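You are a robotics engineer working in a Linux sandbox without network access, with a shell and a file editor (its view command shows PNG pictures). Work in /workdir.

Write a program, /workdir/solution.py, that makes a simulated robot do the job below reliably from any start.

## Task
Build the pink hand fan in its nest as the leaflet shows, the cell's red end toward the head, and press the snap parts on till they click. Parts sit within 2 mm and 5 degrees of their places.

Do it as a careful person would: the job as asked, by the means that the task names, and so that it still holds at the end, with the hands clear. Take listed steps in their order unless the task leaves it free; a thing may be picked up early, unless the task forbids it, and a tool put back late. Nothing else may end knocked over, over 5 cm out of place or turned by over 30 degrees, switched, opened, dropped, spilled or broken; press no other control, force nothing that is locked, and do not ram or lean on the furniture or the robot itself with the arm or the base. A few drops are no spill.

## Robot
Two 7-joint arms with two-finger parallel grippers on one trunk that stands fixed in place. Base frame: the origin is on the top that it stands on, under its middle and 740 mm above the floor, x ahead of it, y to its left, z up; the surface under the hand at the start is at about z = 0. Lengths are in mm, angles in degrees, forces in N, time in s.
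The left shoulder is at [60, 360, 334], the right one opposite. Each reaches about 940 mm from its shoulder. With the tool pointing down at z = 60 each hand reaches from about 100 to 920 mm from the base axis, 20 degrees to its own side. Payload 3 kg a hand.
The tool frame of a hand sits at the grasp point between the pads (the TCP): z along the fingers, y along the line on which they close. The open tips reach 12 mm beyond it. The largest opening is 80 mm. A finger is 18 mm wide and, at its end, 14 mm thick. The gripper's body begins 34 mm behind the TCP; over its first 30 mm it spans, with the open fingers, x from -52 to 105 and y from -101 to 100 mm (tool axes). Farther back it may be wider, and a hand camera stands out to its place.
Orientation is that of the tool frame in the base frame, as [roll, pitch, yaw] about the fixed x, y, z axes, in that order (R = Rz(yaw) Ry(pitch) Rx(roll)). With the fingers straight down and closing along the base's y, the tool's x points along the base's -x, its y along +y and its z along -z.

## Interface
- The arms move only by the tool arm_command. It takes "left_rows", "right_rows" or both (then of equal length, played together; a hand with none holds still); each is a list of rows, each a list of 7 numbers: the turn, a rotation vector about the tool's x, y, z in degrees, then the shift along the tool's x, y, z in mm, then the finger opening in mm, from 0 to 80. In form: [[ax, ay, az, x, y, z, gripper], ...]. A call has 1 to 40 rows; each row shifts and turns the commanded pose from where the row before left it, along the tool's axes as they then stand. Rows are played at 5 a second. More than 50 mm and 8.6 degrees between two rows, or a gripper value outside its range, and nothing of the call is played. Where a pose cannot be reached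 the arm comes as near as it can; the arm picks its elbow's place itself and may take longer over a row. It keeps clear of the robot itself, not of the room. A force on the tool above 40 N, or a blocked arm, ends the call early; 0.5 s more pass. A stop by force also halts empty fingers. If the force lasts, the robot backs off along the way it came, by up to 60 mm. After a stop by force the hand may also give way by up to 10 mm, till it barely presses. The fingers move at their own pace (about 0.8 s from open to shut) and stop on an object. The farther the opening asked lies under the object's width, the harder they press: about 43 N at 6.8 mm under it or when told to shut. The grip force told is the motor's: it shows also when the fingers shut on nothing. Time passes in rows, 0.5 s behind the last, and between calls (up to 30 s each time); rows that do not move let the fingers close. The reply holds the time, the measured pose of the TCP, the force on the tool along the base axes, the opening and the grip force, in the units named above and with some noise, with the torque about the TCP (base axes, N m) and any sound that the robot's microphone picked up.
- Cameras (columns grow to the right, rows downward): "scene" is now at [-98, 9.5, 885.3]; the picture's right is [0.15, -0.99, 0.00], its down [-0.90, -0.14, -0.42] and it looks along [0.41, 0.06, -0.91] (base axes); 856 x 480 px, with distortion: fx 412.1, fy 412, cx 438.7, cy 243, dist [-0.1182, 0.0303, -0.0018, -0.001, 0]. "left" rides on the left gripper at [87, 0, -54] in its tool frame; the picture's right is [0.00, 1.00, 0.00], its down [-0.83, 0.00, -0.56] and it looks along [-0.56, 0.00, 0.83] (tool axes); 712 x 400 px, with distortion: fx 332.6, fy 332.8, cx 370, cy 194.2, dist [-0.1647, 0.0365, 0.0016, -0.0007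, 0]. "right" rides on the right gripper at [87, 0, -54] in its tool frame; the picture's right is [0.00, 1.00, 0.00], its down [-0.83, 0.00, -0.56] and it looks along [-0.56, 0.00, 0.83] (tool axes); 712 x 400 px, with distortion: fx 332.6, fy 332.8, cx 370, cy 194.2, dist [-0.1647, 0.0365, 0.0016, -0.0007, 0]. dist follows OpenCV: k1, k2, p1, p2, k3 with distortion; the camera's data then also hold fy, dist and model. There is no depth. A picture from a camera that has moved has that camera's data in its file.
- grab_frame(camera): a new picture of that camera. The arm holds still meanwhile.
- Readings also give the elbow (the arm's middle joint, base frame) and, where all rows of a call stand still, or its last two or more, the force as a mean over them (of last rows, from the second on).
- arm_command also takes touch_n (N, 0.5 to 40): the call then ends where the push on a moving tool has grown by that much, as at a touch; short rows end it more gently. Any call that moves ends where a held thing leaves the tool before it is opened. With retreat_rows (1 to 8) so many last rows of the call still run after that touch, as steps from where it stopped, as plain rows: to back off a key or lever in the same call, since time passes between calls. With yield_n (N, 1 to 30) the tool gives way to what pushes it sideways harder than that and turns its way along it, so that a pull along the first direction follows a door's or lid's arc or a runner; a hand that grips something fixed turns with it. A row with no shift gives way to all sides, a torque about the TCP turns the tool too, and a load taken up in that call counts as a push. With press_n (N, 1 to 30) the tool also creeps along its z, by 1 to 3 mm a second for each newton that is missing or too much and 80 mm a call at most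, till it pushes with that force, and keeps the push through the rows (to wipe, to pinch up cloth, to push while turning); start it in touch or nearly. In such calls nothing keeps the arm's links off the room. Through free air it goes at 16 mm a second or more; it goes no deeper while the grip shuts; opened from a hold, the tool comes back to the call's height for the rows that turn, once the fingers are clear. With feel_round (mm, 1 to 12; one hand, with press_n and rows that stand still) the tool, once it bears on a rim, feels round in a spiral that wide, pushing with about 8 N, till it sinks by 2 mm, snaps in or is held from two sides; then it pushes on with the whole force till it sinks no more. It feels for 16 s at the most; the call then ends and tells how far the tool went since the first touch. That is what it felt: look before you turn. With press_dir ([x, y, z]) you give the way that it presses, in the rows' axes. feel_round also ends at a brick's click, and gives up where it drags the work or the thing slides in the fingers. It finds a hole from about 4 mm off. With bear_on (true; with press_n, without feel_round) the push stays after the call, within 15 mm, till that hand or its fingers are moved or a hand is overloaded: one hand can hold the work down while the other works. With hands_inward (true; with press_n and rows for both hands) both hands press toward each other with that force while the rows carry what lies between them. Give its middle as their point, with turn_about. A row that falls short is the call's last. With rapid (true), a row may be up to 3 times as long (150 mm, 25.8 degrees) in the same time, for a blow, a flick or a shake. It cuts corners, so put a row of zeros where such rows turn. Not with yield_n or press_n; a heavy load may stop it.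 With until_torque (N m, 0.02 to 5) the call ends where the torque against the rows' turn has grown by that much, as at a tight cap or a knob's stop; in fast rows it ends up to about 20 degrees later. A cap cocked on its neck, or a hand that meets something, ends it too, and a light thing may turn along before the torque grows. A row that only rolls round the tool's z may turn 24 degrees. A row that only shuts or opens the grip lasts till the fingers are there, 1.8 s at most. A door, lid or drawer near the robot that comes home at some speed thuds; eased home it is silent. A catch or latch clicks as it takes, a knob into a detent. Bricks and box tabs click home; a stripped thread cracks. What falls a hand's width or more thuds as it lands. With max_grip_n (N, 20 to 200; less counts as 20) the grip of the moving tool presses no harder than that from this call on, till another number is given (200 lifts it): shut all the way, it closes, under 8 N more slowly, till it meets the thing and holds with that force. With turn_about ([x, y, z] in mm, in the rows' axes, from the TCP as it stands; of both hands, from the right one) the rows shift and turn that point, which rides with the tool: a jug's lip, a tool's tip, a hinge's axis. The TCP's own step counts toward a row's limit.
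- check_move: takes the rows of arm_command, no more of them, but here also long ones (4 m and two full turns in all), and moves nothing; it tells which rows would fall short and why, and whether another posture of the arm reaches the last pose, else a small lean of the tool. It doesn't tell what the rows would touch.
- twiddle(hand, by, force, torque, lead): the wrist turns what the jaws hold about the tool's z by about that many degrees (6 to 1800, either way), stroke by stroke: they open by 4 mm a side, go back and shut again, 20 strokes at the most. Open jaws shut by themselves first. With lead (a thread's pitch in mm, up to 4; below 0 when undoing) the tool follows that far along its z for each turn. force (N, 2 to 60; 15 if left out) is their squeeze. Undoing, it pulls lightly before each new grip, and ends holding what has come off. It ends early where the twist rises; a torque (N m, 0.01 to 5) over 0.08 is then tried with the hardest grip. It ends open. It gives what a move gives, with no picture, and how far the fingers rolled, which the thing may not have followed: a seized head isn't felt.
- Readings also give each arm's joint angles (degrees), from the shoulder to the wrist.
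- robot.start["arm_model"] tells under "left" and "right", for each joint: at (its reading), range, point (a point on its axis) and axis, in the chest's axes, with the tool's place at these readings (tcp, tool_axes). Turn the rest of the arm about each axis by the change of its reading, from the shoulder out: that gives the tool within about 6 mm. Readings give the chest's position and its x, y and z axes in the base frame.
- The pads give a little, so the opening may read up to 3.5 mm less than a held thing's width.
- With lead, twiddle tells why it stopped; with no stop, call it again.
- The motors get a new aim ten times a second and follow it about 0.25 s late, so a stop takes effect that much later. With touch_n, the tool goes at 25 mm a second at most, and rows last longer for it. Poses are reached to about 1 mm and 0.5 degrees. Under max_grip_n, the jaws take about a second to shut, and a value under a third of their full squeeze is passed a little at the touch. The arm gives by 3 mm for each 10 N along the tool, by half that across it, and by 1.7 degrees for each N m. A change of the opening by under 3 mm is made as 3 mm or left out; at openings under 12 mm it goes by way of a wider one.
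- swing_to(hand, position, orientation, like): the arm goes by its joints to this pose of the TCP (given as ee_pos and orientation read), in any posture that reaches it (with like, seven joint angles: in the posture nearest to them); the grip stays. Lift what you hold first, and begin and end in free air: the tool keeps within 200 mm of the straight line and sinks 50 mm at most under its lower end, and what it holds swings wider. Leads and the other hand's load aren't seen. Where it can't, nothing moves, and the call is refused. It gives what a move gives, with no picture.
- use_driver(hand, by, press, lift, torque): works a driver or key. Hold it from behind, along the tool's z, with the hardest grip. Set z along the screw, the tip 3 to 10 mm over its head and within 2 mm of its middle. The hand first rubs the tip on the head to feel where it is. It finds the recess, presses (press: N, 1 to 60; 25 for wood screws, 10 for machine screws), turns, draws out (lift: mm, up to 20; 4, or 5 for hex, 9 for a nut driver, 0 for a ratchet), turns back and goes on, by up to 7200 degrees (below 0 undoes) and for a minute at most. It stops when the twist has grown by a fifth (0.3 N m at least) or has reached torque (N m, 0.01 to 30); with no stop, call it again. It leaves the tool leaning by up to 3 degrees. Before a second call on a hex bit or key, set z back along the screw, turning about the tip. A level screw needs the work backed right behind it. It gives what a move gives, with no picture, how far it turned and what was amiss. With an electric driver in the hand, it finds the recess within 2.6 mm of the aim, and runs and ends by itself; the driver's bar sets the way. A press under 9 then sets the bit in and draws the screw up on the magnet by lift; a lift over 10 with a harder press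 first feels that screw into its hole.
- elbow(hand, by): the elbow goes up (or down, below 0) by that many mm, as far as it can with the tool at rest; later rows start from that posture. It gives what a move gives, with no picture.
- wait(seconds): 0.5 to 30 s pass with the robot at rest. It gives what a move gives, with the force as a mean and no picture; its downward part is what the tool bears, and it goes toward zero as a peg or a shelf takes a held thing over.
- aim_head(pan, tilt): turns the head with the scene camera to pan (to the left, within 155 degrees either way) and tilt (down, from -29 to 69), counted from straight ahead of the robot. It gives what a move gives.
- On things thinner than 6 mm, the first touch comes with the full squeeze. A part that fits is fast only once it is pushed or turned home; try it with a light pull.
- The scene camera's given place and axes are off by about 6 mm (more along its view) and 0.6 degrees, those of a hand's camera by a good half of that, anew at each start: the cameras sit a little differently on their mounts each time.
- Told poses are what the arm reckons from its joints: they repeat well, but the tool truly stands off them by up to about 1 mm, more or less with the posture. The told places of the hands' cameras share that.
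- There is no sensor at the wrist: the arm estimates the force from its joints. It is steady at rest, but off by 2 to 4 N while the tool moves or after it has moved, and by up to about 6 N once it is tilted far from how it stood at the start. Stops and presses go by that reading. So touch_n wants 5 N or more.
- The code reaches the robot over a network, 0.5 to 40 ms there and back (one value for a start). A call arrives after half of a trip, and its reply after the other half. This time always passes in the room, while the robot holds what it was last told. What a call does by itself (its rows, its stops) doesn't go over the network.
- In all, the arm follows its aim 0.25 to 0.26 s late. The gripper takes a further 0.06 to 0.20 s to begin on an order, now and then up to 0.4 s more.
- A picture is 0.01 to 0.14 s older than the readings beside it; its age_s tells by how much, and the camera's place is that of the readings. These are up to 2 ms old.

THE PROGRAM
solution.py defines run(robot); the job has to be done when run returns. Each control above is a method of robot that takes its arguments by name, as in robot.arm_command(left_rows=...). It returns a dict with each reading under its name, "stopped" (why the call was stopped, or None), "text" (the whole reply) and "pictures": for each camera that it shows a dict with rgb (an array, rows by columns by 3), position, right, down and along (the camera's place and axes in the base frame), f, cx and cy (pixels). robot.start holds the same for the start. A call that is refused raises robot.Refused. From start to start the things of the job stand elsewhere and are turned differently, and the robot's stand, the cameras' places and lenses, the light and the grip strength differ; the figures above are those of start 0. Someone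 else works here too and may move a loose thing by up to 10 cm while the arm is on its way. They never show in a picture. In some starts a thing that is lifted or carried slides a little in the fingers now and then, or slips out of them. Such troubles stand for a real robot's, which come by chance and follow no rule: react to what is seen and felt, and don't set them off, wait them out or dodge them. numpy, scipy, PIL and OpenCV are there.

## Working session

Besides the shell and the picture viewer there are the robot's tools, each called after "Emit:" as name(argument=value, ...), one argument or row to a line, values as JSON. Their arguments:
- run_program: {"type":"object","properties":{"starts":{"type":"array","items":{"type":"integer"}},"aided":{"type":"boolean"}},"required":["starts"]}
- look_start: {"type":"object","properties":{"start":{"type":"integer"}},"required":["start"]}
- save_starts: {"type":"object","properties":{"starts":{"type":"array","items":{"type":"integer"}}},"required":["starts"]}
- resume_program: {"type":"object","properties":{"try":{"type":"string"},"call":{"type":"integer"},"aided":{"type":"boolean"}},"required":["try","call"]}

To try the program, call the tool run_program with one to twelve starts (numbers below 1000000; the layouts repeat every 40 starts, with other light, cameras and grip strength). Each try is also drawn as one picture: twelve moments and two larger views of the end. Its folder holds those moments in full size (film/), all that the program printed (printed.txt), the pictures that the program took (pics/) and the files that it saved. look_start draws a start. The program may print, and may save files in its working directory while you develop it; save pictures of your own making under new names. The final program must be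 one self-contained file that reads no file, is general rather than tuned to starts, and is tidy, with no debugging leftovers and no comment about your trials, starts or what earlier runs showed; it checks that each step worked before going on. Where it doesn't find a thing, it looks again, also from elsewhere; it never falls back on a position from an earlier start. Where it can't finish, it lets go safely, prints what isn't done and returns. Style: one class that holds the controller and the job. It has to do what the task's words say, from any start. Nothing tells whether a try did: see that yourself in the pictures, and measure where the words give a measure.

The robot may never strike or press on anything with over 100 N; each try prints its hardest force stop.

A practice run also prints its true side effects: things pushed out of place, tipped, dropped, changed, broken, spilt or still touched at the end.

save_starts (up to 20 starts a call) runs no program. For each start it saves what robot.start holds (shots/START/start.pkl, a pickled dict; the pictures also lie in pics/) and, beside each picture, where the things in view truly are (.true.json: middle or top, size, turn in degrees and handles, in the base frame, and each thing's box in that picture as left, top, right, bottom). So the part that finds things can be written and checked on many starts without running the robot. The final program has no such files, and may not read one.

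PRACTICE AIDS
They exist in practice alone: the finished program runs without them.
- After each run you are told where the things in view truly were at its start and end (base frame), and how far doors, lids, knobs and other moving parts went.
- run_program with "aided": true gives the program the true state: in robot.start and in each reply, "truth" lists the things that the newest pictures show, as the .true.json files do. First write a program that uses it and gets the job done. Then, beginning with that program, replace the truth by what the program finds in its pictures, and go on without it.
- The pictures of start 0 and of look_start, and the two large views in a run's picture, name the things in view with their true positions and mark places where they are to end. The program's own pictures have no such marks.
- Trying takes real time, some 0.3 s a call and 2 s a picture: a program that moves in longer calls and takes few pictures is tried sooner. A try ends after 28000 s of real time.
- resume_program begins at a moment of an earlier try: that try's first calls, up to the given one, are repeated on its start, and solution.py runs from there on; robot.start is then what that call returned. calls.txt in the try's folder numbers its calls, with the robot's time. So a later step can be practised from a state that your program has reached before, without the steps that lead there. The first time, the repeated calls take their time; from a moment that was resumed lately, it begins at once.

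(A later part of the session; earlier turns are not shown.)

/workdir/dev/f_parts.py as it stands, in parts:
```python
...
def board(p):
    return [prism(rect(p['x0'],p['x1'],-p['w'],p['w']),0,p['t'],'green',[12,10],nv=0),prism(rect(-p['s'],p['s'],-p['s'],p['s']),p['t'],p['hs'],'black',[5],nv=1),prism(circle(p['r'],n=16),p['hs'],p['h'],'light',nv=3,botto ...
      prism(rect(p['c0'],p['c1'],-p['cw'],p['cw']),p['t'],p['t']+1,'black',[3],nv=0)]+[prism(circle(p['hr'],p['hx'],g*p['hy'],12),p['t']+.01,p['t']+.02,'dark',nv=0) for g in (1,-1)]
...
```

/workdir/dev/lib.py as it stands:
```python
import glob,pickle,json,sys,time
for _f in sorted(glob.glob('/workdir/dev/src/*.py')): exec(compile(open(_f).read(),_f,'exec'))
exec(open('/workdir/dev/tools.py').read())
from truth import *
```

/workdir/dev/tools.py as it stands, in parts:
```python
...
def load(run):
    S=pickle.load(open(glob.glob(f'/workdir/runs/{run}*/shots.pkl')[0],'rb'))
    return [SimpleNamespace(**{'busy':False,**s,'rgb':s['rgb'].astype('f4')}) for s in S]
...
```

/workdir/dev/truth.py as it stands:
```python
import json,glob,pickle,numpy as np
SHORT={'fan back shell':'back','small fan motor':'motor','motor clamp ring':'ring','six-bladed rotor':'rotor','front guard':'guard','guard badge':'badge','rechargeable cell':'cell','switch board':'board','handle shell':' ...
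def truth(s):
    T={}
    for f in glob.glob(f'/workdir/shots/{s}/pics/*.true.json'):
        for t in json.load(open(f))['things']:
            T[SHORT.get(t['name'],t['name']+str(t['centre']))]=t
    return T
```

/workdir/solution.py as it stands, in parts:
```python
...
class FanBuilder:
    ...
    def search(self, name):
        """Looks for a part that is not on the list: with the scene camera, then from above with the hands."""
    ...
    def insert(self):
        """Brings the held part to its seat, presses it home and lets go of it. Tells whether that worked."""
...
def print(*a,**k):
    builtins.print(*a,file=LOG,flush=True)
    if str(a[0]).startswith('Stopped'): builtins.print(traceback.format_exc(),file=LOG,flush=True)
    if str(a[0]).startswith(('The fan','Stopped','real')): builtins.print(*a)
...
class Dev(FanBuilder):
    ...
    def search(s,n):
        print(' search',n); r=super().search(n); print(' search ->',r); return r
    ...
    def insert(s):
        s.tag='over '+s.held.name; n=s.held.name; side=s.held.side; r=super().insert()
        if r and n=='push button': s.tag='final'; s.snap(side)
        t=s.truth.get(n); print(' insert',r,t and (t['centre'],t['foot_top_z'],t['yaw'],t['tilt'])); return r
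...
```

Emit:
run_program(
  starts=[2030,2032,2028,125,217,264,1022,1054,141,211,1021,53],
  aided=true,
)

```text
start 2030: the program ran to its end; ended at 623 s after 476 calls; force stops 0; side effects: none; picture: runs/047_start2030/film.png
truly, at the start (base frame, mm): fan back shell middle [313.0, 295.0, 10.0], turned -90.0 degrees; switch board middle [267.0, -243.0, 10.0], turned -28.0 degrees; motor clamp ring middle [367.0, -191.0, 5.0], turned 55.0 degrees; six-bladed rotor middle [219.0, -269.0, 7.0], turned -67.0 degrees; front guard middle [320.0, 547.0, 16.0], turned 104.0 degrees; guard badge middle [154.0, 39.0, 5.0], turned -160.0 degrees; rechargeable cell middle [453.0, 3.0, 9.0], turned 148.0 degrees; handle shell middle [290.0, 402.0, 9.0], turned -75.0 degrees; push button middle [431.0, -67.0, 5.0], turned -94.0 degrees; hand fan leaflet middle [617.0, 89.0, 133.0], turned -88.0 degrees; cell rest middle [288.0, -35.0, 9.0], turned -90.0 degrees; unfinished fan middle [381.0, -363.0, 34.0], turned -93.0 degrees; unfinished fan middle [466.0, -448.0, 34.0], turned -87.0 degrees
truly, at the end (base frame, mm): fan back shell middle [354.0, 130.0, 20.0], turned -90.0 degrees; switch board middle [342.0, 130.0, 34.0], turned -90.0 degrees; six-bladed rotor middle [413.0, 130.0, 37.0], turned -32.0 degrees; front guard middle [414.0, 130.0, 40.0], turned 24.0 degrees; guard badge middle [414.0, 130.0, 53.0], turned 40.0 degrees; rechargeable cell middle [288.0, 130.0, 24.0], turned -90.0 degrees; handle shell middle [305.0, 130.0, 29.0], turned -90.0 degrees; push button middle [346.0, 130.0, 43.0], turned -74.0 degrees
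The fan is built.
real 760 cpu 86

start 2032: the program ran to its end; ended at 677 s after 517 calls; force stops 0; side effects: none; picture: runs/047_start2032/film.png
truly, at the start (base frame, mm): fan back shell middle [364.0, 175.0, 10.0], turned -174.0 degrees; small fan motor middle [259.0, 164.0, 13.0], turned -64.0 degrees; switch board middle [323.0, -295.0, 10.0], turned 0.0 degrees; motor clamp ring middle [12.0, -80.0, 5.0], turned -75.0 degrees; six-bladed rotor middle [381.0, -409.0, 7.0], turned 151.0 degrees; front guard middle [372.0, 383.0, 16.0], turned 127.0 degrees; guard badge middle [397.0, -130.0, 5.0], turned -131.0 degrees; rechargeable cell middle [266.0, -370.0, 9.0], turned -106.0 degrees; handle shell middle [232.0, 328.0, 9.0], turned -154.0 degrees; push button middle [245.0, -297.0, 5.0], turned 176.0 degrees; hand fan leaflet middle [550.0, 39.0, 133.0], turned -91.0 degrees; unfinished fan middle [331.0, -513.0, 34.0], turned -93.0 degrees; unfinished fan middle [416.0, -597.0, 34.0], turned -87.0 degrees; unfinished fan middle [416.0, -678.0, 34.0], turned -92.0 degrees
truly, at the end (base frame, mm): fan back shell middle [303.0, -20.0, 20.0], turned -90.0 degrees; motor clamp ring middle [363.0, -20.0, 24.0], turned 165.0 degrees; six-bladed rotor middle [363.0, -20.0, 37.0], turned -150.0 degrees; front guard middle [363.0, -20.0, 40.0], turned 88.0 degrees; guard badge middle [363.0, -20.0, 53.0], turned -145.0 degrees; handle shell middle [255.0, -20.0, 29.0], turned -90.0 degrees; push button middle [295.0, -21.0, 43.0], turned -165.0 degrees
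The fan is built.
real 832 cpu 98

start 2028: the program ran to its end; ended at 625 s after 511 calls; force stops 0; side effects: none; picture: runs/047_start2028/film.png
truly, at the start (base frame, mm): fan back shell middle [359.0, 306.0, 10.0], turned -175.0 degrees; small fan motor middle [389.0, -145.0, 13.0], turned -129.0 degrees; switch board middle [388.0, 30.0, 20.0], turned -29.0 degrees; motor clamp ring middle [131.0, 18.0, 5.0], turned 164.0 degrees; six-bladed rotor middle [300.0, -313.0, 7.0], turned -87.0 degrees; front guard middle [493.0, 377.0, 16.0], turned 74.0 degrees; guard badge middle [394.0, -82.0, 5.0], turned -180.0 degrees; rechargeable cell middle [109.0, -257.0, 9.0], turned -90.0 degrees; handle shell middle [152.0, 233.0, 9.0], turned 26.0 degrees; push button middle [460.0, -149.0, 5.0], turned -3.0 degrees; hand fan leaflet middle [627.0, 30.0, 133.0], turned -90.0 degrees; unfinished fan middle [381.0, -463.0, 34.0], turned -93.0 degrees; cell rest middle [288.0, -135.0, 9.0], turned -90.0 degrees; unfinished fan middle [466.0, -548.0, 34.0], turned -87.0 degrees
truly, at the end (base frame, mm): fan back shell middle [353.0, 29.0, 20.0], turned -90.0 degrees; switch board middle [342.0, 30.0, 34.0], turned -83.0 degrees; six-bladed rotor middle [413.0, 30.0, 37.0], turned -30.0 degrees; front guard middle [413.0, 29.0, 40.0], turned 55.0 degrees; guard badge middle [413.0, 29.0, 53.0], turned -100.0 degrees; rechargeable cell middle [287.0, 29.0, 24.0], turned -90.0 degrees; handle shell middle [304.0, 29.0, 29.0], turned -90.0 degrees; push button middle [346.0, 30.0, 43.0], turned 17.0 degrees
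The fan is built.
real 821 cpu 90

start 125: the program ran to its end; ended at 647 s after 490 calls; force stops 0; side effects: none; picture: runs/047_start125/film.png
truly, at the start (base frame, mm): fan back shell middle [255.0, 537.0, 10.0], turned -85.0 degrees; small fan motor middle [380.0, 152.0, 13.0], turned 159.0 degrees; switch board middle [346.0, 64.0, 10.0], turned 50.0 degrees; motor clamp ring middle [463.0, 161.0, 5.0], turned -54.0 degrees; six-bladed rotor middle [407.0, -30.0, 7.0], turned -5.0 degrees; front guard middle [377.0, 731.0, 16.0], turned 35.0 degrees; guard badge middle [115.0, 90.0, 5.0], turned -126.0 degrees; rechargeable cell middle [124.0, 6.0, 9.0], turned 99.0 degrees; handle shell middle [472.0, 603.0, 9.0], turned 99.0 degrees; push button middle [423.0, 235.0, 5.0], turned 5.0 degrees; hand fan leaflet middle [627.0, 330.0, 133.0], turned -90.0 degrees; cell rest middle [288.0, 165.0, 9.0], turned -90.0 degrees; unfinished fan middle [381.0, -163.0, 34.0], turned -93.0 degrees; unfinished fan middle [466.0, -248.0, 34.0], turned -87.0 degrees
truly, at the end (base frame, mm): fan back shell middle [353.0, 330.0, 20.0], turned -90.0 degrees; six-bladed rotor middle [413.0, 330.0, 37.0], turned 31.0 degrees; front guard middle [413.0, 330.0, 40.0], turned -45.0 degrees; guard badge middle [413.0, 330.0, 53.0], turned 35.0 degrees; rechargeable cell middle [287.0, 330.0, 24.0], turned -90.0 degrees; handle shell middle [304.0, 330.0, 29.0], turned -90.0 degrees; push button middle [345.0, 330.0, 43.0], turned -76.0 degrees
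The fan is built.
real 806 cpu 79

start 217: the program ran to its end; ended at 680 s after 527 calls; force stops 0; side effects: none; picture: runs/047_start217/film.png
truly, at the start (base frame, mm): fan back shell middle [227.0, 223.0, 10.0], turned -76.0 degrees; small fan motor middle [59.0, -153.0, 13.0], turned -37.0 degrees; switch board middle [165.0, 26.0, 16.0], turned 167.0 degrees; motor clamp ring middle [379.0, -70.0, 5.0], turned -111.0 degrees; six-bladed rotor middle [322.0, -209.0, 7.0], turned -51.0 degrees; front guard middle [487.0, 422.0, 16.0], turned 112.0 degrees; guard badge middle [56.0, -237.0, 5.0], turned -179.0 degrees; rechargeable cell middle [312.0, 78.0, 19.0], turned -74.0 degrees; handle shell middle [307.0, 403.0, 9.0], turned -171.0 degrees; push button middle [408.0, -338.0, 5.0], turned 129.0 degrees; hand fan leaflet middle [557.0, 77.0, 133.0], turned -88.0 degrees; cell rest middle [238.0, -85.0, 9.0], turned -90.0 degrees; unfinished fan middle [331.0, -413.0, 34.0], turned -93.0 degrees
truly, at the end (base frame, mm): fan back shell middle [304.0, 79.0, 20.0], turned -90.0 degrees; six-bladed rotor middle [363.0, 79.0, 37.0], turned -29.0 degrees; front guard middle [364.0, 79.0, 40.0], turned 52.0 degrees; guard badge middle [364.0, 79.0, 53.0], turned -125.0 degrees; rechargeable cell middle [238.0, 79.0, 24.0], turned -90.0 degrees; handle shell middle [255.0, 79.0, 29.0], turned -90.0 degrees; push button middle [296.0, 79.0, 43.0], turned -149.0 degrees
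The fan is built.
real 860 cpu 103

start 264: the program ran to its end; ended at 585 s after 462 calls; force stops 1, the hardest at 40 N; side effects: none; picture: runs/047_start264/film.png
truly, at the start (base frame, mm): fan back shell middle [299.0, 273.0, 10.0], turned -83.0 degrees; small fan motor middle [166.0, -115.0, 13.0], turned 106.0 degrees; switch board middle [308.0, -251.0, 10.0], turned 131.0 degrees; motor clamp ring middle [115.0, 44.0, 5.0], turned -153.0 degrees; six-bladed rotor middle [422.0, -45.0, 7.0], turned 117.0 degrees; front guard middle [491.0, 475.0, 16.0], turned -93.0 degrees; guard badge middle [217.0, -257.0, 5.0], turned -108.0 degrees; rechargeable cell middle [199.0, 80.0, 9.0], turned -178.0 degrees; handle shell middle [300.0, 497.0, 9.0], turned 139.0 degrees; push button middle [426.0, -222.0, 5.0], turned 144.0 degrees; unfinished fan middle [381.0, -363.0, 34.0], turned -93.0 degrees; hand fan leaflet middle [623.0, 116.0, 133.0], turned -90.0 degrees; unfinished fan middle [466.0, -447.0, 34.0], turned -87.0 degrees; cell rest middle [288.0, -35.0, 9.0], turned -90.0 degrees; unfinished fan middle [291.0, -449.0, 34.0], turned -85.0 degrees; unfinished fan middle [466.0, -528.0, 34.0], turned -92.0 degrees
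truly, at the end (base frame, mm): fan back shell middle [353.0, 130.0, 20.0], turned -90.0 degrees; six-bladed rotor middle [413.0, 130.0, 37.0], turned 149.0 degrees; front guard middle [413.0, 130.0, 40.0], turned -113.0 degrees; guard badge middle [413.0, 130.0, 53.0], turned -8.0 degrees; rechargeable cell middle [287.0, 130.0, 24.0], turned -90.0 degrees; handle shell middle [305.0, 130.0, 29.0], turned -90.0 degrees; push button middle [345.0, 131.0, 43.0], turned 122.0 degrees
The fan is built.
real 727 cpu 69

start 1022: the program ran to its end; ended at 506 s after 401 calls; force stops 1, the hardest at 40 N; side effects: none; picture: runs/047_start1022/film.png
truly, at the start (base frame, mm): fan back shell middle [379.0, 176.0, 10.0], turned -84.0 degrees; small fan motor middle [194.0, -5.0, 13.0], turned 111.0 degrees; switch board middle [341.0, -333.0, 10.0], turned 46.0 degrees; motor clamp ring middle [156.0, -156.0, 5.0], turned 75.0 degrees; six-bladed rotor middle [474.0, -228.0, 7.0], turned -79.0 degrees; front guard middle [241.0, 363.0, 16.0], turned -143.0 degrees; guard badge middle [298.0, -341.0, 5.0], turned 56.0 degrees; rechargeable cell middle [426.0, -112.0, 9.0], turned 109.0 degrees; handle shell middle [176.0, 179.0, 9.0], turned -7.0 degrees; push button middle [296.0, -64.0, 5.0], turned 166.0 degrees; hand fan leaflet middle [617.0, 68.0, 133.0], turned -89.0 degrees; unfinished fan middle [381.0, -463.0, 34.0], turned -93.0 degrees; unfinished fan middle [466.0, -547.0, 34.0], turned -87.0 degrees; unfinished fan middle [466.0, -628.0, 34.0], turned -92.0 degrees
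truly, at the end (base frame, mm): fan back shell middle [354.0, 31.0, 20.0], turned -90.0 degrees; switch board middle [341.0, 31.0, 34.0], turned -90.0 degrees; six-bladed rotor middle [414.0, 31.0, 37.0], turned -90.0 degrees; front guard middle [414.0, 31.0, 40.0], turned 78.0 degrees; guard badge middle [414.0, 31.0, 53.0], turned 76.0 degrees; rechargeable cell middle [288.0, 31.0, 24.0], turned -90.0 degrees; handle shell middle [305.0, 31.0, 29.0], turned -90.0 degrees; push button middle [345.0, 31.0, 43.0], turned 85.0 degrees
The fan is built.
real 638 cpu 55

start 1054: the program ran to its end; ended at 590 s after 496 calls; force stops 1, the hardest at 53 N; side effects: none; picture: runs/047_start1054/film.png
truly, at the start (base frame, mm): fan back shell middle [373.0, 150.0, 10.0], turned -90.0 degrees; small fan motor middle [165.0, -224.0, 13.0], turned -13.0 degrees; switch board middle [392.0, -140.0, 20.0], turned 140.0 degrees; motor clamp ring middle [389.0, -141.0, 5.0], turned -117.0 degrees; six-bladed rotor middle [541.0, -281.0, 7.0], turned -175.0 degrees; front guard middle [447.0, 413.0, 16.0], turned -136.0 degrees; guard badge middle [307.0, -354.0, 5.0], turned 10.0 degrees; rechargeable cell middle [304.0, -91.0, 12.0], turned -13.0 degrees; handle shell middle [175.0, 218.0, 9.0], turned -121.0 degrees; push button middle [130.0, -93.0, 5.0], turned -148.0 degrees; hand fan leaflet middle [609.0, 53.0, 133.0], turned -86.0 degrees; unfinished fan middle [381.0, -463.0, 34.0], turned -93.0 degrees; unfinished fan middle [466.0, -547.0, 34.0], turned -87.0 degrees; cell rest middle [292.0, -149.0, 9.0], turned -103.0 degrees; unfinished fan middle [466.0, -628.0, 34.0], turned -92.0 degrees; unfinished fan middle [291.0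, -549.0, 34.0], turned -85.0 degrees
truly, at the end (base frame, mm): fan back shell middle [354.0, 30.0, 20.0], turned -90.0 degrees; motor clamp ring middle [414.0, 30.0, 24.0], turned -157.0 degrees; six-bladed rotor middle [414.0, 30.0, 37.0], turned -152.0 degrees; front guard middle [414.0, 30.0, 40.0], turned -136.0 degrees; guard badge middle [414.0, 30.0, 53.0], turned 110.0 degrees; handle shell middle [305.0, 30.0, 29.0], turned -90.0 degrees; push button middle [346.0, 30.0, 43.0], turned -48.0 degrees
The fan is built.
real 712 cpu 70

start 141: the program ran to its end; ended at 724 s after 558 calls; force stops 0; side effects: none; picture: runs/047_start141/film.png
truly, at the start (base frame, mm): fan back shell middle [313.0, 530.0, 10.0], turned -92.0 degrees; small fan motor middle [340.0, 49.0, 13.0], turned 12.0 degrees; switch board middle [280.0, 408.0, 17.0], turned 138.0 degrees; motor clamp ring middle [63.0, 83.0, 5.0], turned 58.0 degrees; six-bladed rotor middle [566.0, 45.0, 7.0], turned 160.0 degrees; front guard middle [449.0, 702.0, 16.0], turned -92.0 degrees; guard badge middle [123.0, 170.0, 5.0], turned -30.0 degrees; push button middle [133.0, 70.0, 5.0], turned -47.0 degrees; hand fan leaflet middle [618.0, 351.0, 133.0], turned -89.0 degrees; cell rest middle [288.0, 165.0, 9.0], turned -90.0 degrees; unfinished fan middle [381.0, -163.0, 34.0], turned -93.0 degrees; unfinished fan middle [466.0, -247.0, 34.0], turned -87.0 degrees
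truly, at the end (base frame, mm): fan back shell middle [353.0, 330.0, 20.0], turned -90.0 degrees; six-bladed rotor middle [413.0, 329.0, 37.0], turned -150.0 degrees; front guard middle [413.0, 330.0, 40.0], turned -126.0 degrees; guard badge middle [413.0, 330.0, 53.0], turned -126.0 degrees; rechargeable cell middle [287.0, 330.0, 24.0], turned -90.0 degrees; handle shell middle [304.0, 330.0, 29.0], turned -90.0 degrees; push button middle [345.0, 330.0, 43.0], turned -127.0 degrees
The fan is built.
real 888 cpu 108

start 211: the program ran to its end; ended at 519 s after 416 calls; force stops 0; side effects: none; picture: runs/047_start211/film.png
truly, at the start (base frame, mm): fan back shell middle [373.0, 203.0, 10.0], turned -93.0 degrees; small fan motor middle [383.0, -315.0, 13.0], turned 179.0 degrees; switch board middle [350.0, -260.0, 10.0], turned 112.0 degrees; motor clamp ring middle [340.0, -230.0, 5.0], turned -40.0 degrees; six-bladed rotor middle [125.0, -150.0, 7.0], turned 29.0 degrees; front guard middle [456.0, 390.0, 16.0], turned -167.0 degrees; guard badge middle [217.0, -302.0, 5.0], turned 60.0 degrees; rechargeable cell middle [346.0, -10.0, 19.0], turned -162.0 degrees; handle shell middle [308.0, 384.0, 9.0], turned -175.0 degrees; push button middle [485.0, -213.0, 5.0], turned -158.0 degrees; hand fan leaflet middle [613.0, 30.0, 133.0], turned -92.0 degrees; unfinished fan middle [381.0, -463.0, 34.0], turned -93.0 degrees; unfinished fan middle [466.0, -547.0, 34.0], turned -87.0 degrees; cell rest middle [288.0, -135.0, 9.0], turned -90.0 degrees; unfinished fan middle [466.0, -628.0, 34.0], turned -92.0 degrees; unfinished fan middle [291.0, -549.0, 34.0], turned -85.0 degrees
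truly, at the end (base frame, mm): fan back shell middle [353.0, 31.0, 20.0], turned -90.0 degrees; switch board middle [342.0, 31.0, 34.0], turned -90.0 degrees; six-bladed rotor middle [414.0, 31.0, 37.0], turned 89.0 degrees; front guard middle [413.0, 31.0, 40.0], turned 133.0 degrees; guard badge middle [413.0, 31.0, 53.0], turned -160.0 degrees; rechargeable cell middle [287.0, 30.0, 24.0], turned -90.0 degrees; handle shell middle [305.0, 31.0, 29.0], turned -89.0 degrees; push button middle [346.0, 31.0, 43.0], turned 24.0 degrees
The fan is built.
real 687 cpu 66

start 1021: the program ran to its end; ended at 732 s after 530 calls; force stops 0; side effects: none; picture: runs/047_start1021/film.png
truly, at the start (base frame, mm): fan back shell middle [313.0, 530.0, 10.0], turned -92.0 degrees; small fan motor middle [340.0, 49.0, 13.0], turned 12.0 degrees; motor clamp ring middle [63.0, 83.0, 5.0], turned 58.0 degrees; six-bladed rotor middle [566.0, 45.0, 7.0], turned 160.0 degrees; front guard middle [449.0, 702.0, 16.0], turned -92.0 degrees; guard badge middle [123.0, 170.0, 5.0], turned -30.0 degrees; push button middle [133.0, 70.0, 5.0], turned -47.0 degrees; hand fan leaflet middle [618.0, 351.0, 133.0], turned -89.0 degrees; unfinished fan middle [381.0, -163.0, 34.0], turned -93.0 degrees; unfinished fan middle [466.0, -248.0, 34.0], turned -87.0 degrees; cell rest middle [288.0, 165.0, 9.0], turned -90.0 degrees; unfinished fan middle [291.0, -249.0, 34.0], turned -85.0 degrees; unfinished fan middle [466.0, -328.0, 34.0], turned -92.0 degrees
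truly, at the end (base frame, mm): fan back shell middle [354.0, 331.0, 20.0], turned -90.0 degrees; switch board middle [342.0, 331.0, 34.0], turned -88.0 degrees; six-bladed rotor middle [413.0, 331.0, 37.0], turned -149.0 degrees; front guard middle [414.0, 331.0, 40.0], turned -131.0 degrees; guard badge middle [414.0, 331.0, 53.0], turned -110.0 degrees; rechargeable cell middle [288.0, 331.0, 24.0], turned 91.0 degrees; handle shell middle [305.0, 331.0, 29.0], turned -90.0 degrees; push button middle [346.0, 331.0, 43.0], turned -125.0 degrees
The fan is built.
real 884 cpu 106

start 53: the program ran to its end; ended at 562 s after 446 calls; force stops 1, the hardest at 41 N; side effects: none; picture: runs/047_start53/film.png
truly, at the start (base frame, mm): fan back shell middle [289.0, 215.0, 10.0], turned -111.0 degrees; small fan motor middle [79.0, -145.0, 13.0], turned 157.0 degrees; switch board middle [331.0, 90.0, 20.0], turned 162.0 degrees; motor clamp ring middle [226.0, -241.0, 5.0], turned 166.0 degrees; six-bladed rotor middle [471.0, -288.0, 7.0], turned -75.0 degrees; front guard middle [266.0, 426.0, 16.0], turned -166.0 degrees; guard badge middle [424.0, -169.0, 5.0], turned -58.0 degrees; rechargeable cell middle [311.0, 11.0, 19.0], turned 10.0 degrees; handle shell middle [531.0, 375.0, 9.0], turned -129.0 degrees; push button middle [186.0, 103.0, 5.0], turned 53.0 degrees; hand fan leaflet middle [608.0, 31.0, 133.0], turned -87.0 degrees; cell rest middle [288.0, -135.0, 9.0], turned -90.0 degrees; unfinished fan middle [381.0, -463.0, 34.0], turned -93.0 degrees
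truly, at the end (base frame, mm): fan back shell middle [354.0, 29.0, 20.0], turned -90.0 degrees; six-bladed rotor middle [414.0, 29.0, 37.0], turned -94.0 degrees; front guard middle [414.0, 29.0, 40.0], turned 34.0 degrees; guard badge middle [414.0, 29.0, 53.0], turned -38.0 degrees; rechargeable cell middle [288.0, 30.0, 25.0], turned -90.0 degrees; handle shell middle [305.0, 30.0, 29.0], turned -90.0 degrees; push button middle [346.0, 30.0, 43.0], turned -27.0 degrees
The fan is built.
real 701 cpu 64
```

```bash
cd /workdir; grep -a -A22 "===== switch board" runs/047_start2028/log.txt | cut -c1-190; for f in runs/047*/log.txt; do echo "## $f"; grep -a -E "SLIP|sure|reach False|toppled|search" $f | cut -c1-150; done
```

```text
===== switch board 365 487.2
 grip switch board ('left', 71, 'direct', 27, 90, 0, '', '', '', [55, 13, -20, 153, 18, 15, 107]) 0.2
 fit switch board [412.7  155.65   0.  ] 90 tilt 0 1.0 83
 grip switch board ('left', 65, 'direct', 27, 90, 0, '', '', '', [55, 13, -20, 153, 18, 15, 107]) 0.2
 gripped [ 0.05  0.11 -0.   -0.01] ('TRUE', [4.4, 0.4, 5.2], 0, 0)
 take True 379 11.2 37.3
 slide True [ 0.  0. -0.] [0.81 0.81 0.81 0.81] ('TRUE', [4.2, 0.3, 5.7], 0, 0)
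 fan [0.07 0.07 0.32 0.01] [ 0.54 -0.55 -0.01]
 lower -0.1 [[-0.3, -0.1, -0.0], [-0.1, -0.5, -0.4], [0.4, 0.2, -0.1]] [ 0.5 -1.1  1.3] 388
 insert True ([342.0, 29.0, 34.0], [24.0, 44.0], -90.0, 0)
===== handle shell 390 516.8
 grip handle shell ('right', 500, 'aside', 49, 115, 12, '', '', '', [65, 31, 14, 125, 0, 16, -39]) 2.3
 fit handle shell [152.04 232.79   0.01] 116 tilt 0 0.66 59
 fit handle shell [152.04 232.79   0.01] 116 tilt 0 0.66 59
 grip handle shell ('right', 455, 'aside', 49, 116, 12, '', '', '', [64, 31, 15, 125, 0, 16, -39]) 1.6
 take True 403 33.6 36.8
 handy? handle shell [238. 180.] 90 ('right', 38, np.True_)
 lower 2.4 [[-0.6, 0.5, 0.3], [0.1, -0.2, -0.6], [0.5, 0.5, 10.4]] [-0.1  0.6  0.9] 409
 aside handle shell True [237.98 180.4   90.15]
 grip handle shell ('right', 31, 'direct', 49, 90, 0, '', '', '', [73, 29, -1, 123, 1, 29, -19]) 0.1
 fit handle shell [238.11 180.89   0.01] 90 tilt 0 0.56 50
 fit handle shell [238.11 180.89   0.01] 90 tilt 0 0.56 50
 grip handle shell ('right', 24, 'direct', 49, 90, 0, '', '', '', [73, 29, -1, 122, 1, 29, -19]) 0.1
## runs/047_start1021/log.txt
 search cell
 search -> True
  swing left [308. 186. 165.] [ 36.  -3.  10. 150. 160. -23. -93.] [-72.  16.  15.   6. -13.  -2.  94.] stopped (left hand): the held thing left the t
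  STOP 314 swing_to stopped (left hand): the held thing left the tool; the commanded pose is now the measured one
 SLIP cell [240. 469.  73.] 315 35
 sure cell [231.07 469.17   0.  ] 35 ([232.0, 469.0, 9.0], 56)
  swing left [450. 496.  86.] [-41.  11.  29. 153.  73.   3. -49.] [ 12.   0. -24.  -4. -53.  11.  38.] stopped (left hand): the held thing left the t
  STOP 332 swing_to stopped (left hand): the held thing left the tool; the commanded pose is now the measured one
 SLIP cell [473. 549.  75.] 333 37
 unsure cell [493.8  533.29  -2.95] 37 ([486.0, 530.0, 9.0], 100)
 sure cell [486.24 529.47  -0.01] 38 ([486.0, 530.0, 9.0], 100)
 sure cell [438.65 103.99   0.  ] 39 ([439.0, 104.0, 9.0], 101)
## runs/047_start1022/log.txt
  STOP 111 arm_command stopped in row 10 (right hand): the force on the tool passed its limit at 40 N (the readings are from after the stop); the comm
## runs/047_start1054/log.txt
 reach False [ 0.13 -0.16  3.6 ] [-0.7  0.   0.9] ['front guard', 'rotor', 'badge', 'handle shell', 'cell rest', 'push button', 'cell', 'switch board'
 reach False [ 0.42 -0.32  3.4 ] [-2.1 -0.1  1.5] ['front guard', 'rotor', 'badge', 'handle shell', 'cell rest', 'push button', 'cell', 'switch board'
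 reach False [-0.03  0.24  3.5 ] [-2.1  1.3  6.9] ['front guard', 'rotor', 'badge', 'handle shell', 'cell rest', 'push button', 'cell', 'switch board'
 reach False [ 0.11 -0.3   3.5 ] [-1.7 -0.8  6.1] ['front guard', 'rotor', 'badge', 'handle shell', 'cell rest', 'push button', 'cell', 'switch board'
 reach False [ 0.42 -0.48  3.5 ] [-2.2 -0.4  0.8] ['front guard', 'rotor', 'badge', 'handle shell', 'cell rest', 'push button', 'cell', 'switch board'
 search clamp ring
 search -> True
  STOP 271 arm_command stopped in row 1 (right hand): the force on the tool passed its limit at 53 N (the readings are from after the stop); the comma
## runs/047_start125/log.txt
 unsure back shell [315.38 542.09   0.01] 12 ([255.0, 537.0, 10.0], 0)
  swing right [414. 330. 101.] [63. 59.  0. 61.  0. 60. 43.] [ -5. -11.  -0.  21.  -0. -10.   5.] stopped (right hand): the held thing left the tool; 
  STOP 180 swing_to stopped (right hand): the held thing left the tool; the commanded pose is now the measured one
 SLIP rotor [448. 251.  70.] 181 27
 unsure rotor [444.04 245.88   7.48] 27 ([445.0, 244.0, 14.0], 12)
 sure rotor [444.02 245.89   7.5 ] 28 ([445.0, 244.0, 14.0], 12)
 sure rotor [437.63 154.71   0.  ] 29 ([438.0, 154.0, 7.0], 0)
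## runs/047_start141/log.txt
 unsure back shell [373.7  528.29   0.03] 12 ([313.0, 530.0, 10.0], 0)
  swing left [440. 609.  92.] [-32.  12.  -1. 146.   0.  22.  -3.] [ -8.   8.   0. -12.   1.   4.   1.] stopped (left hand): the held thing left the t
  STOP 247 swing_to stopped (left hand): the held thing left the tool; the commanded pose is now the measured one
 SLIP front guard [449. 701.  49.] 248 29
 sure front guard [449.49 702.95   0.04] 29 ([449.0, 703.0, 16.0], 0)
 search cell
 search -> True
 unsure handle shell [177.57 657.76   0.  ] 46 ([177.0, 657.0, 9.0], 0)
  swing left [305. 330.  86.] [ -33.   13.   49.  154.  150.  -20. -137.] [-30.   5.  -8.  -7.  -1.  -1.  76.] stopped (left hand): the held thing lef
  STOP 449 swing_to stopped (left hand): the held thing left the tool; the commanded pose is now the measured one
 SLIP handle shell [308. 497.  63.] 450 49
 sure handle shell [302.03 516.61   0.01] 49 ([302.0, 517.0, 9.0], 0)
 sure handle shell [301.71 516.88   0.01] 50 ([302.0, 517.0, 9.0], 0)
## runs/047_start2028/log.txt
 unsure clamp ring [196.9 -25.   -0. ] 20 ([197.0, -25.0, 5.0], 0)
  swing left [412.  30. 100.] [ 47.  14.  -3. 141.   1.  25.  23.] [ 0.  1.  1. -2. -1.  1. -1.] stopped (left hand): the held thing left the tool; th
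  STOP 179 swing_to stopped (left hand): the held thing left the tool; the commanded pose is now the measured one
 SLIP rotor [414.  14.  80.] 180 26
 sure rotor [422.46   7.46  28.2 ] 26 ([422.0, 7.0, 36.0], 3)
 sure rotor [422.2    7.57  28.41] 27 ([422.0, 7.0, 36.0], 3)
 sure rotor [337.6  155.01   0.  ] 28 ([337.0, 155.0, 7.0], 0)
## runs/047_start2030/log.txt
 search motor
 search -> True
  swing right [294. 334. 111.] [ 63.  49.  11.  79. -10.  54.  61.] [  0.  15.   6. -22.  -8.   7.   3.] stopped (right hand): the held thing left the
  STOP 379 swing_to stopped (right hand): the held thing left the tool; the commanded pose is now the measured one
 SLIP handle shell [284. 389.  68.] 380 45
 sure handle shell [285.58 396.07   0.01] 45 ([286.0, 396.0, 9.0], 0)
## runs/047_start2032/log.txt
## runs/047_start211/log.txt
## runs/047_start217/log.txt
  swing left [  89. -201.  103.] [ 96.  24. -14. 138. -30. -10.  33.] [ -8.   2.   8.  -3.   6.   4. -12.] stopped (left hand): the arm was blocked (a
  STOP 260 swing_to stopped (left hand): the arm was blocked (arm near the robot's body); the commanded pose is now the measured one
The left arm was stopped on its way: stopped (left hand): the arm was blocked (arm near the robot's body); the commanded pose is now the measured one
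## runs/047_start264/log.txt
  STOP 214 arm_command stopped in row 1 (right hand): the force on the tool passed its limit at 40 N (the readings are from after the stop); the comma
  STOP 296 arm_command stopped in row 3 (right hand): the held thing left the tool; the commanded pose is now the measured one
 SLIP cell [168. 155.  50.] 298 35
 sure cell [167.38 155.01   0.  ] 35 ([168.0, 154.0, 9.0], 34)
## runs/047_start53/log.txt
  STOP 206 arm_command stopped in row 1 (right hand): the force on the tool passed its limit at 41 N (the readings are from after the stop); the comma
  STOP 290 arm_command stopped in row 3 (right hand): the held thing left the tool; the commanded pose is now the measured one
 SLIP cell [394. -95.  50.] 292 35
 sure cell [392.7  -95.87   0.  ] 35 ([393.0, -96.0, 9.0], 42)
```

```bash
cd /workdir; python - <<'E'
import glob,pickle,re,collections
# board yaw relative to the shell, over all debug runs, from the truth just before / after the cover
import numpy as np,sys
sys.path.insert(0,'dev')
out=[]
for f in sorted(glob.glob('runs/0[34]*/log.txt')):
    s=open(f,errors='ignore').read()
    m=re.search(r'===== switch board(.*?)===== handle',s,re.S)
    if not m: continue
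    i=re.findall(r'insert True \(\[.*?\], \[.*?\], (\S+), (\d+)\)',m[1]); sl=re.findall(r"slide True (\[.*?\]).*TRUE', (\[.*?\]), (\d+), (-?\d+)",m[1]); lo=re.findall(r'lower (\S+)',m[1])
    if i and sl: out.append((f[5:-8],float(i[-1][0]),int(i[-1][1]),sl[-1],lo[-1]))
print(len(out),collections.Counter(round(o[1]) for o in out))
for o in out:
    if abs(o[1]+90)>1.5 or o[2]>1: print(o)
E
sed -n '/^def part(/,/^NEST\|^# ---/p' solution.py | head -70
```

```text
102 Counter({-90: 90, -91: 7, -89: 5})
def part(seat, least, main, *spare, turns=(0,), snaps=0, thumb=(0, 0), rides=False, shy=0, gentle=False):
    """How a part is handled.

    seat: x and z of its place in the back shell. turns: the yaws at which it may go there.
    least: the lowest colour score worth a closer look. rides: whether it is apt to lie on other things.
    main: the hold that serves to fit it. spare: holds that only get it out of a tight spot.
    snaps: how far it stands proud of its seat before it clicks in, if it does.
    thumb: height of its top and the opening of the fingers that press on it.
    shy: how far from the fan's head it keeps while it comes down past it.
    gentle: whether it is let go without a push, which could wedge the switch board on its pegs.
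    """
    return SimpleNamespace(seat=shift(seat[0], 0, seat[1]), least=least, main=main, spare=spare or [main], turns=turns,
                           round=len(turns) > 1, snaps=snaps, thumb=thumb, rides=rides, shy=shy, gentle=gentle)


# In the order of the leaflet.
PARTS = {
    "back shell": part((0, 0), 0.4, hold(34.3, 1.5, 9.7, -66),
                       *(hold(34.3, tips, 9.7, x) for tips in (1, 5.5) for x in (-66, -90, -115))),
    "motor": part((0, 3), 0.5, hold(24, 6.8, 14, yaws=ANY), *(hold(24, tips, 14, yaws=ANY) for tips in (1, 5)),
                  turns=ANY),
    "clamp ring": part((0, 9), 0.52, hold(34, 1.5, 10, yaws=ANY), hold(34, 0.5, 10, yaws=ANY),
                       turns=ANY, snaps=1.5, thumb=(10, 14)),
    "rotor": part((0, 20), 0.55, hold(25, 8.3, 14, yaws=ANY), turns=range(0, 360, 60), snaps=1.5, thumb=(14, 0)),
    "front guard": part((0, 14), 0.53, hold(28, 24.8, 32, yaws=ANY), turns=ANY, snaps=1.5, thumb=(32, 0)),
    "badge": part((0, 38), 0.68, hold(36, 2, 10, yaws=ANY), hold(36, 0.5, 10, yaws=ANY),
                  turns=ANY, snaps=1.5, thumb=(10, 0)),
    "cell": part((-126.6, 4.6), 0.42, hold(18, 6.5, 13),
                 *(hold(18, tips, 13, x) for tips in (1.5, 6.5) for x in (0, 12, -12, 23, -23)),
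                 *(hold(65, tips, 18, yaws=LENGTHWISE) for tips in (3, 11.5)), snaps=5.2, thumb=(18, 0), rides=True),
    "switch board": part((-68, 14), 0.3, hold(12, 3, 9.3), hold(12, 2.5, 9.3, yaws=range(0, 360, 90)),
                         hold(6, 10.5, 18.8, yaws=ANY), rides=True, gentle=True),
    "handle shell": part((-108.5, 10.2), 0.55, hold(34, 4, 17.4),
                         *(hold(34, tips, 17.4, x) for tips in (2, 11.5) for x in (0, 25, -25, 45, -45)),
                         snaps=1.5, thumb=(17, 0), shy=2.5, gentle=True),
    "push button": part((-68, 28), 0.62, hold(15, 2, 9, yaws=ANY), hold(15, 0.3, 9, yaws=ANY),
                        turns=ACROSS, snaps=1.5, thumb=(9, 0)),
}
MODELS["cell rest"] = CELL_REST
# What fingers have to keep clear of: the back shell's head is a bowl.
SOLIDS = {**MODELS, "back shell": [prism(circle(48), 0, 4), *MODELS["back shell"][2:],
                                   *(prism(sector(46, 48, a, a + 45), 0, 17.2) for a in range(0, 360, 45))]}
HOVER = 50.0        # how far above a grip or a seat the hand stops to look


def main_grip(name, yaw):
    """The tool's pose, in a part's frame, for the hold that serves to fit it."""
    main = PARTS[name].main
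    return shift(main.x, 0, main.tips, yaw) @ DOWN @ shift(z=-TIP)


def grip_at(tool, width, odd, plain=False, drawn=None, sweep=0, openings=None, rest=np.eye(4)):
    """A pose of the tool at a part of some width, and how odd a way to take it that is.

    plain: whether it is the hold that serves to fit the part. drawn: where the hand draws the part to and lets go.
    sweep: how far to one side of the part the hand stands, if it only sweeps it to its middle.
    openings: how wide the fingers may be on the way down. rest: the part's pose over a spot where it is set down.
    """
    return SimpleNamespace(tool=tool, width=width, odd=odd, plain=plain, drawn=drawn, sweep=sweep, rest=rest,
                           openings=openings or [width + 15, width + 9])


def outward(point):
    """The level way from the axis of the nearer arm's base to a point."""
    return min(((point - SHOULDER[side]) * (1, 1, 0) for side in SIDES), key=norm)


# ---------------------------------------------------------------- maps of the table
```

```bash
cd /workdir; grep -a -A60 "===== handle shell" runs/047_start2028/log.txt | tail -n +13 | cut -c1-220; cd dev; python - <<'E'
from lib import *
S=load('047_start2028')
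for i,v in enumerate(S):
    if i>len(S)-12: t=v.truth['switch board']; print(i,v.tag,v.camera,t['centre'],t['yaw'],t['tilt'],t['foot_top_z'])
im=[]
for i,v in enumerate(S):
    if v.tag in('over switch board','over handle shell','over push button','final'): im.append(np.clip(v.rgb*1.1,0,255).astype('u1')[...,::-1])
cv2.imwrite('/tmp/a.png',np.vstack([np.hstack(im[:2]),np.hstack(im[2:4])]))
E
```

```text
 grip handle shell ('right', 24, 'direct', 49, 90, 0, '', '', '', [73, 29, -1, 122, 1, 29, -19]) 0.1
 gripped [ 0.43  0.19 -0.28  0.03] ('TRUE', [0.1, 0.3, 7.6], 0, 0)
 take True 424 33.2 36.8
 slide True [-0.  0. -0.] [0.69 0.69 0.69 0.69] ('TRUE', [0.4, -0.3, 8.1], 0, 0)
 fan [ 0.29 -0.06  0.3   0.04] [ 0.36 -0.24  0.08]
 lower 0.8 [[-0.2, -0.0, 0.4], [-0.5, -0.2, 0.2], [-0.4, -0.1, 0.8]] [0.4 0.2 0.1] 433
 lower 1.3 [[-0.1, 0.5, -0.6], [0.1, 0.7, 0.0], [-0.3, 0.1, 2.3]] [-0.1  0.2  2.2] 441
 press True 1.3/4 1.2/6 1.0/9 1.0/11 0.8/16 -0.1/17 0.0/5 [-0.23  0.31]
 insert True ([305.0, 29.0, 29.0], [20.0, 38.0], -90.0, 0)
===== push button 449 592.5
 grip push button ('right', 13, 'direct', 30, -20, 0, '', '', '', [29, 17, -1, 146, 1, 17, 47]) 0.3
 fit push button [ 458.94 -148.38    0.  ] 0 tilt 0 0.98 45
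 grip push button ('right', 11, 'direct', 30, -20, 0, '', '', '', [30, 17, -1, 146, 1, 17, 47]) 0.2
 gripped [-0.02  0.14 -0.16  0.  ] ('TRUE', [-0.7, -0.3, 9.6], 0, -73)
 take True 463 14.0 36.8
 slide True [0. 0. 0.] [0.6 0.6 0.6 0.6] ('TRUE', [-1.1, 0.3, 9.6], 0, -73)
 fan [ 0.3  -0.13  0.46 -0.01] [ 0.13 -0.42  0.01]
  HEARD snap 471
 lower -0.3 [[-0.1, -0.2, -0.0], [-0.2, 0.5, -0.7], [0.2, 0.8, 2.7]] [ 0.2  1.9 -0.1] 471
 press True -0.4/1 -0.4/1 [0.48 0.63]
 insert True ([346.0, 30.0, 43.0], [38.0, 48.0], 17.0, 3)
The fan is built.
real 821 cpu 90
42 hover switch board left [413.0, 151.0, 10.0] 0.0 0 [0.0, 20.0]
43 gripped switch board left [412.0, 151.0, 10.0] 0.0 0 [0.0, 20.0]
44 over switch board left [341.0, 29.0, 84.0] -90.0 0 [74.0, 94.0]
45 hover handle shell right [342.0, 29.0, 34.0] -90.0 0 [24.0, 44.0]
46 hover handle shell right [342.0, 29.0, 34.0] -90.0 0 [24.0, 44.0]
47 gripped handle shell right [342.0, 29.0, 34.0] -90.0 0 [24.0, 44.0]
48 over handle shell right [342.0, 29.0, 34.0] -90.0 0 [24.0, 44.0]
49 hover push button right [343.0, 30.0, 34.0] -83.0 3 [23.0, 45.0]
50 gripped push button right [343.0, 30.0, 34.0] -83.0 3 [23.0, 45.0]
51 over push button right [343.0, 30.0, 34.0] -83.0 3 [23.0, 45.0]
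52 final right [342.0, 30.0, 34.0] -83.0 3 [23.0, 45.0]
```

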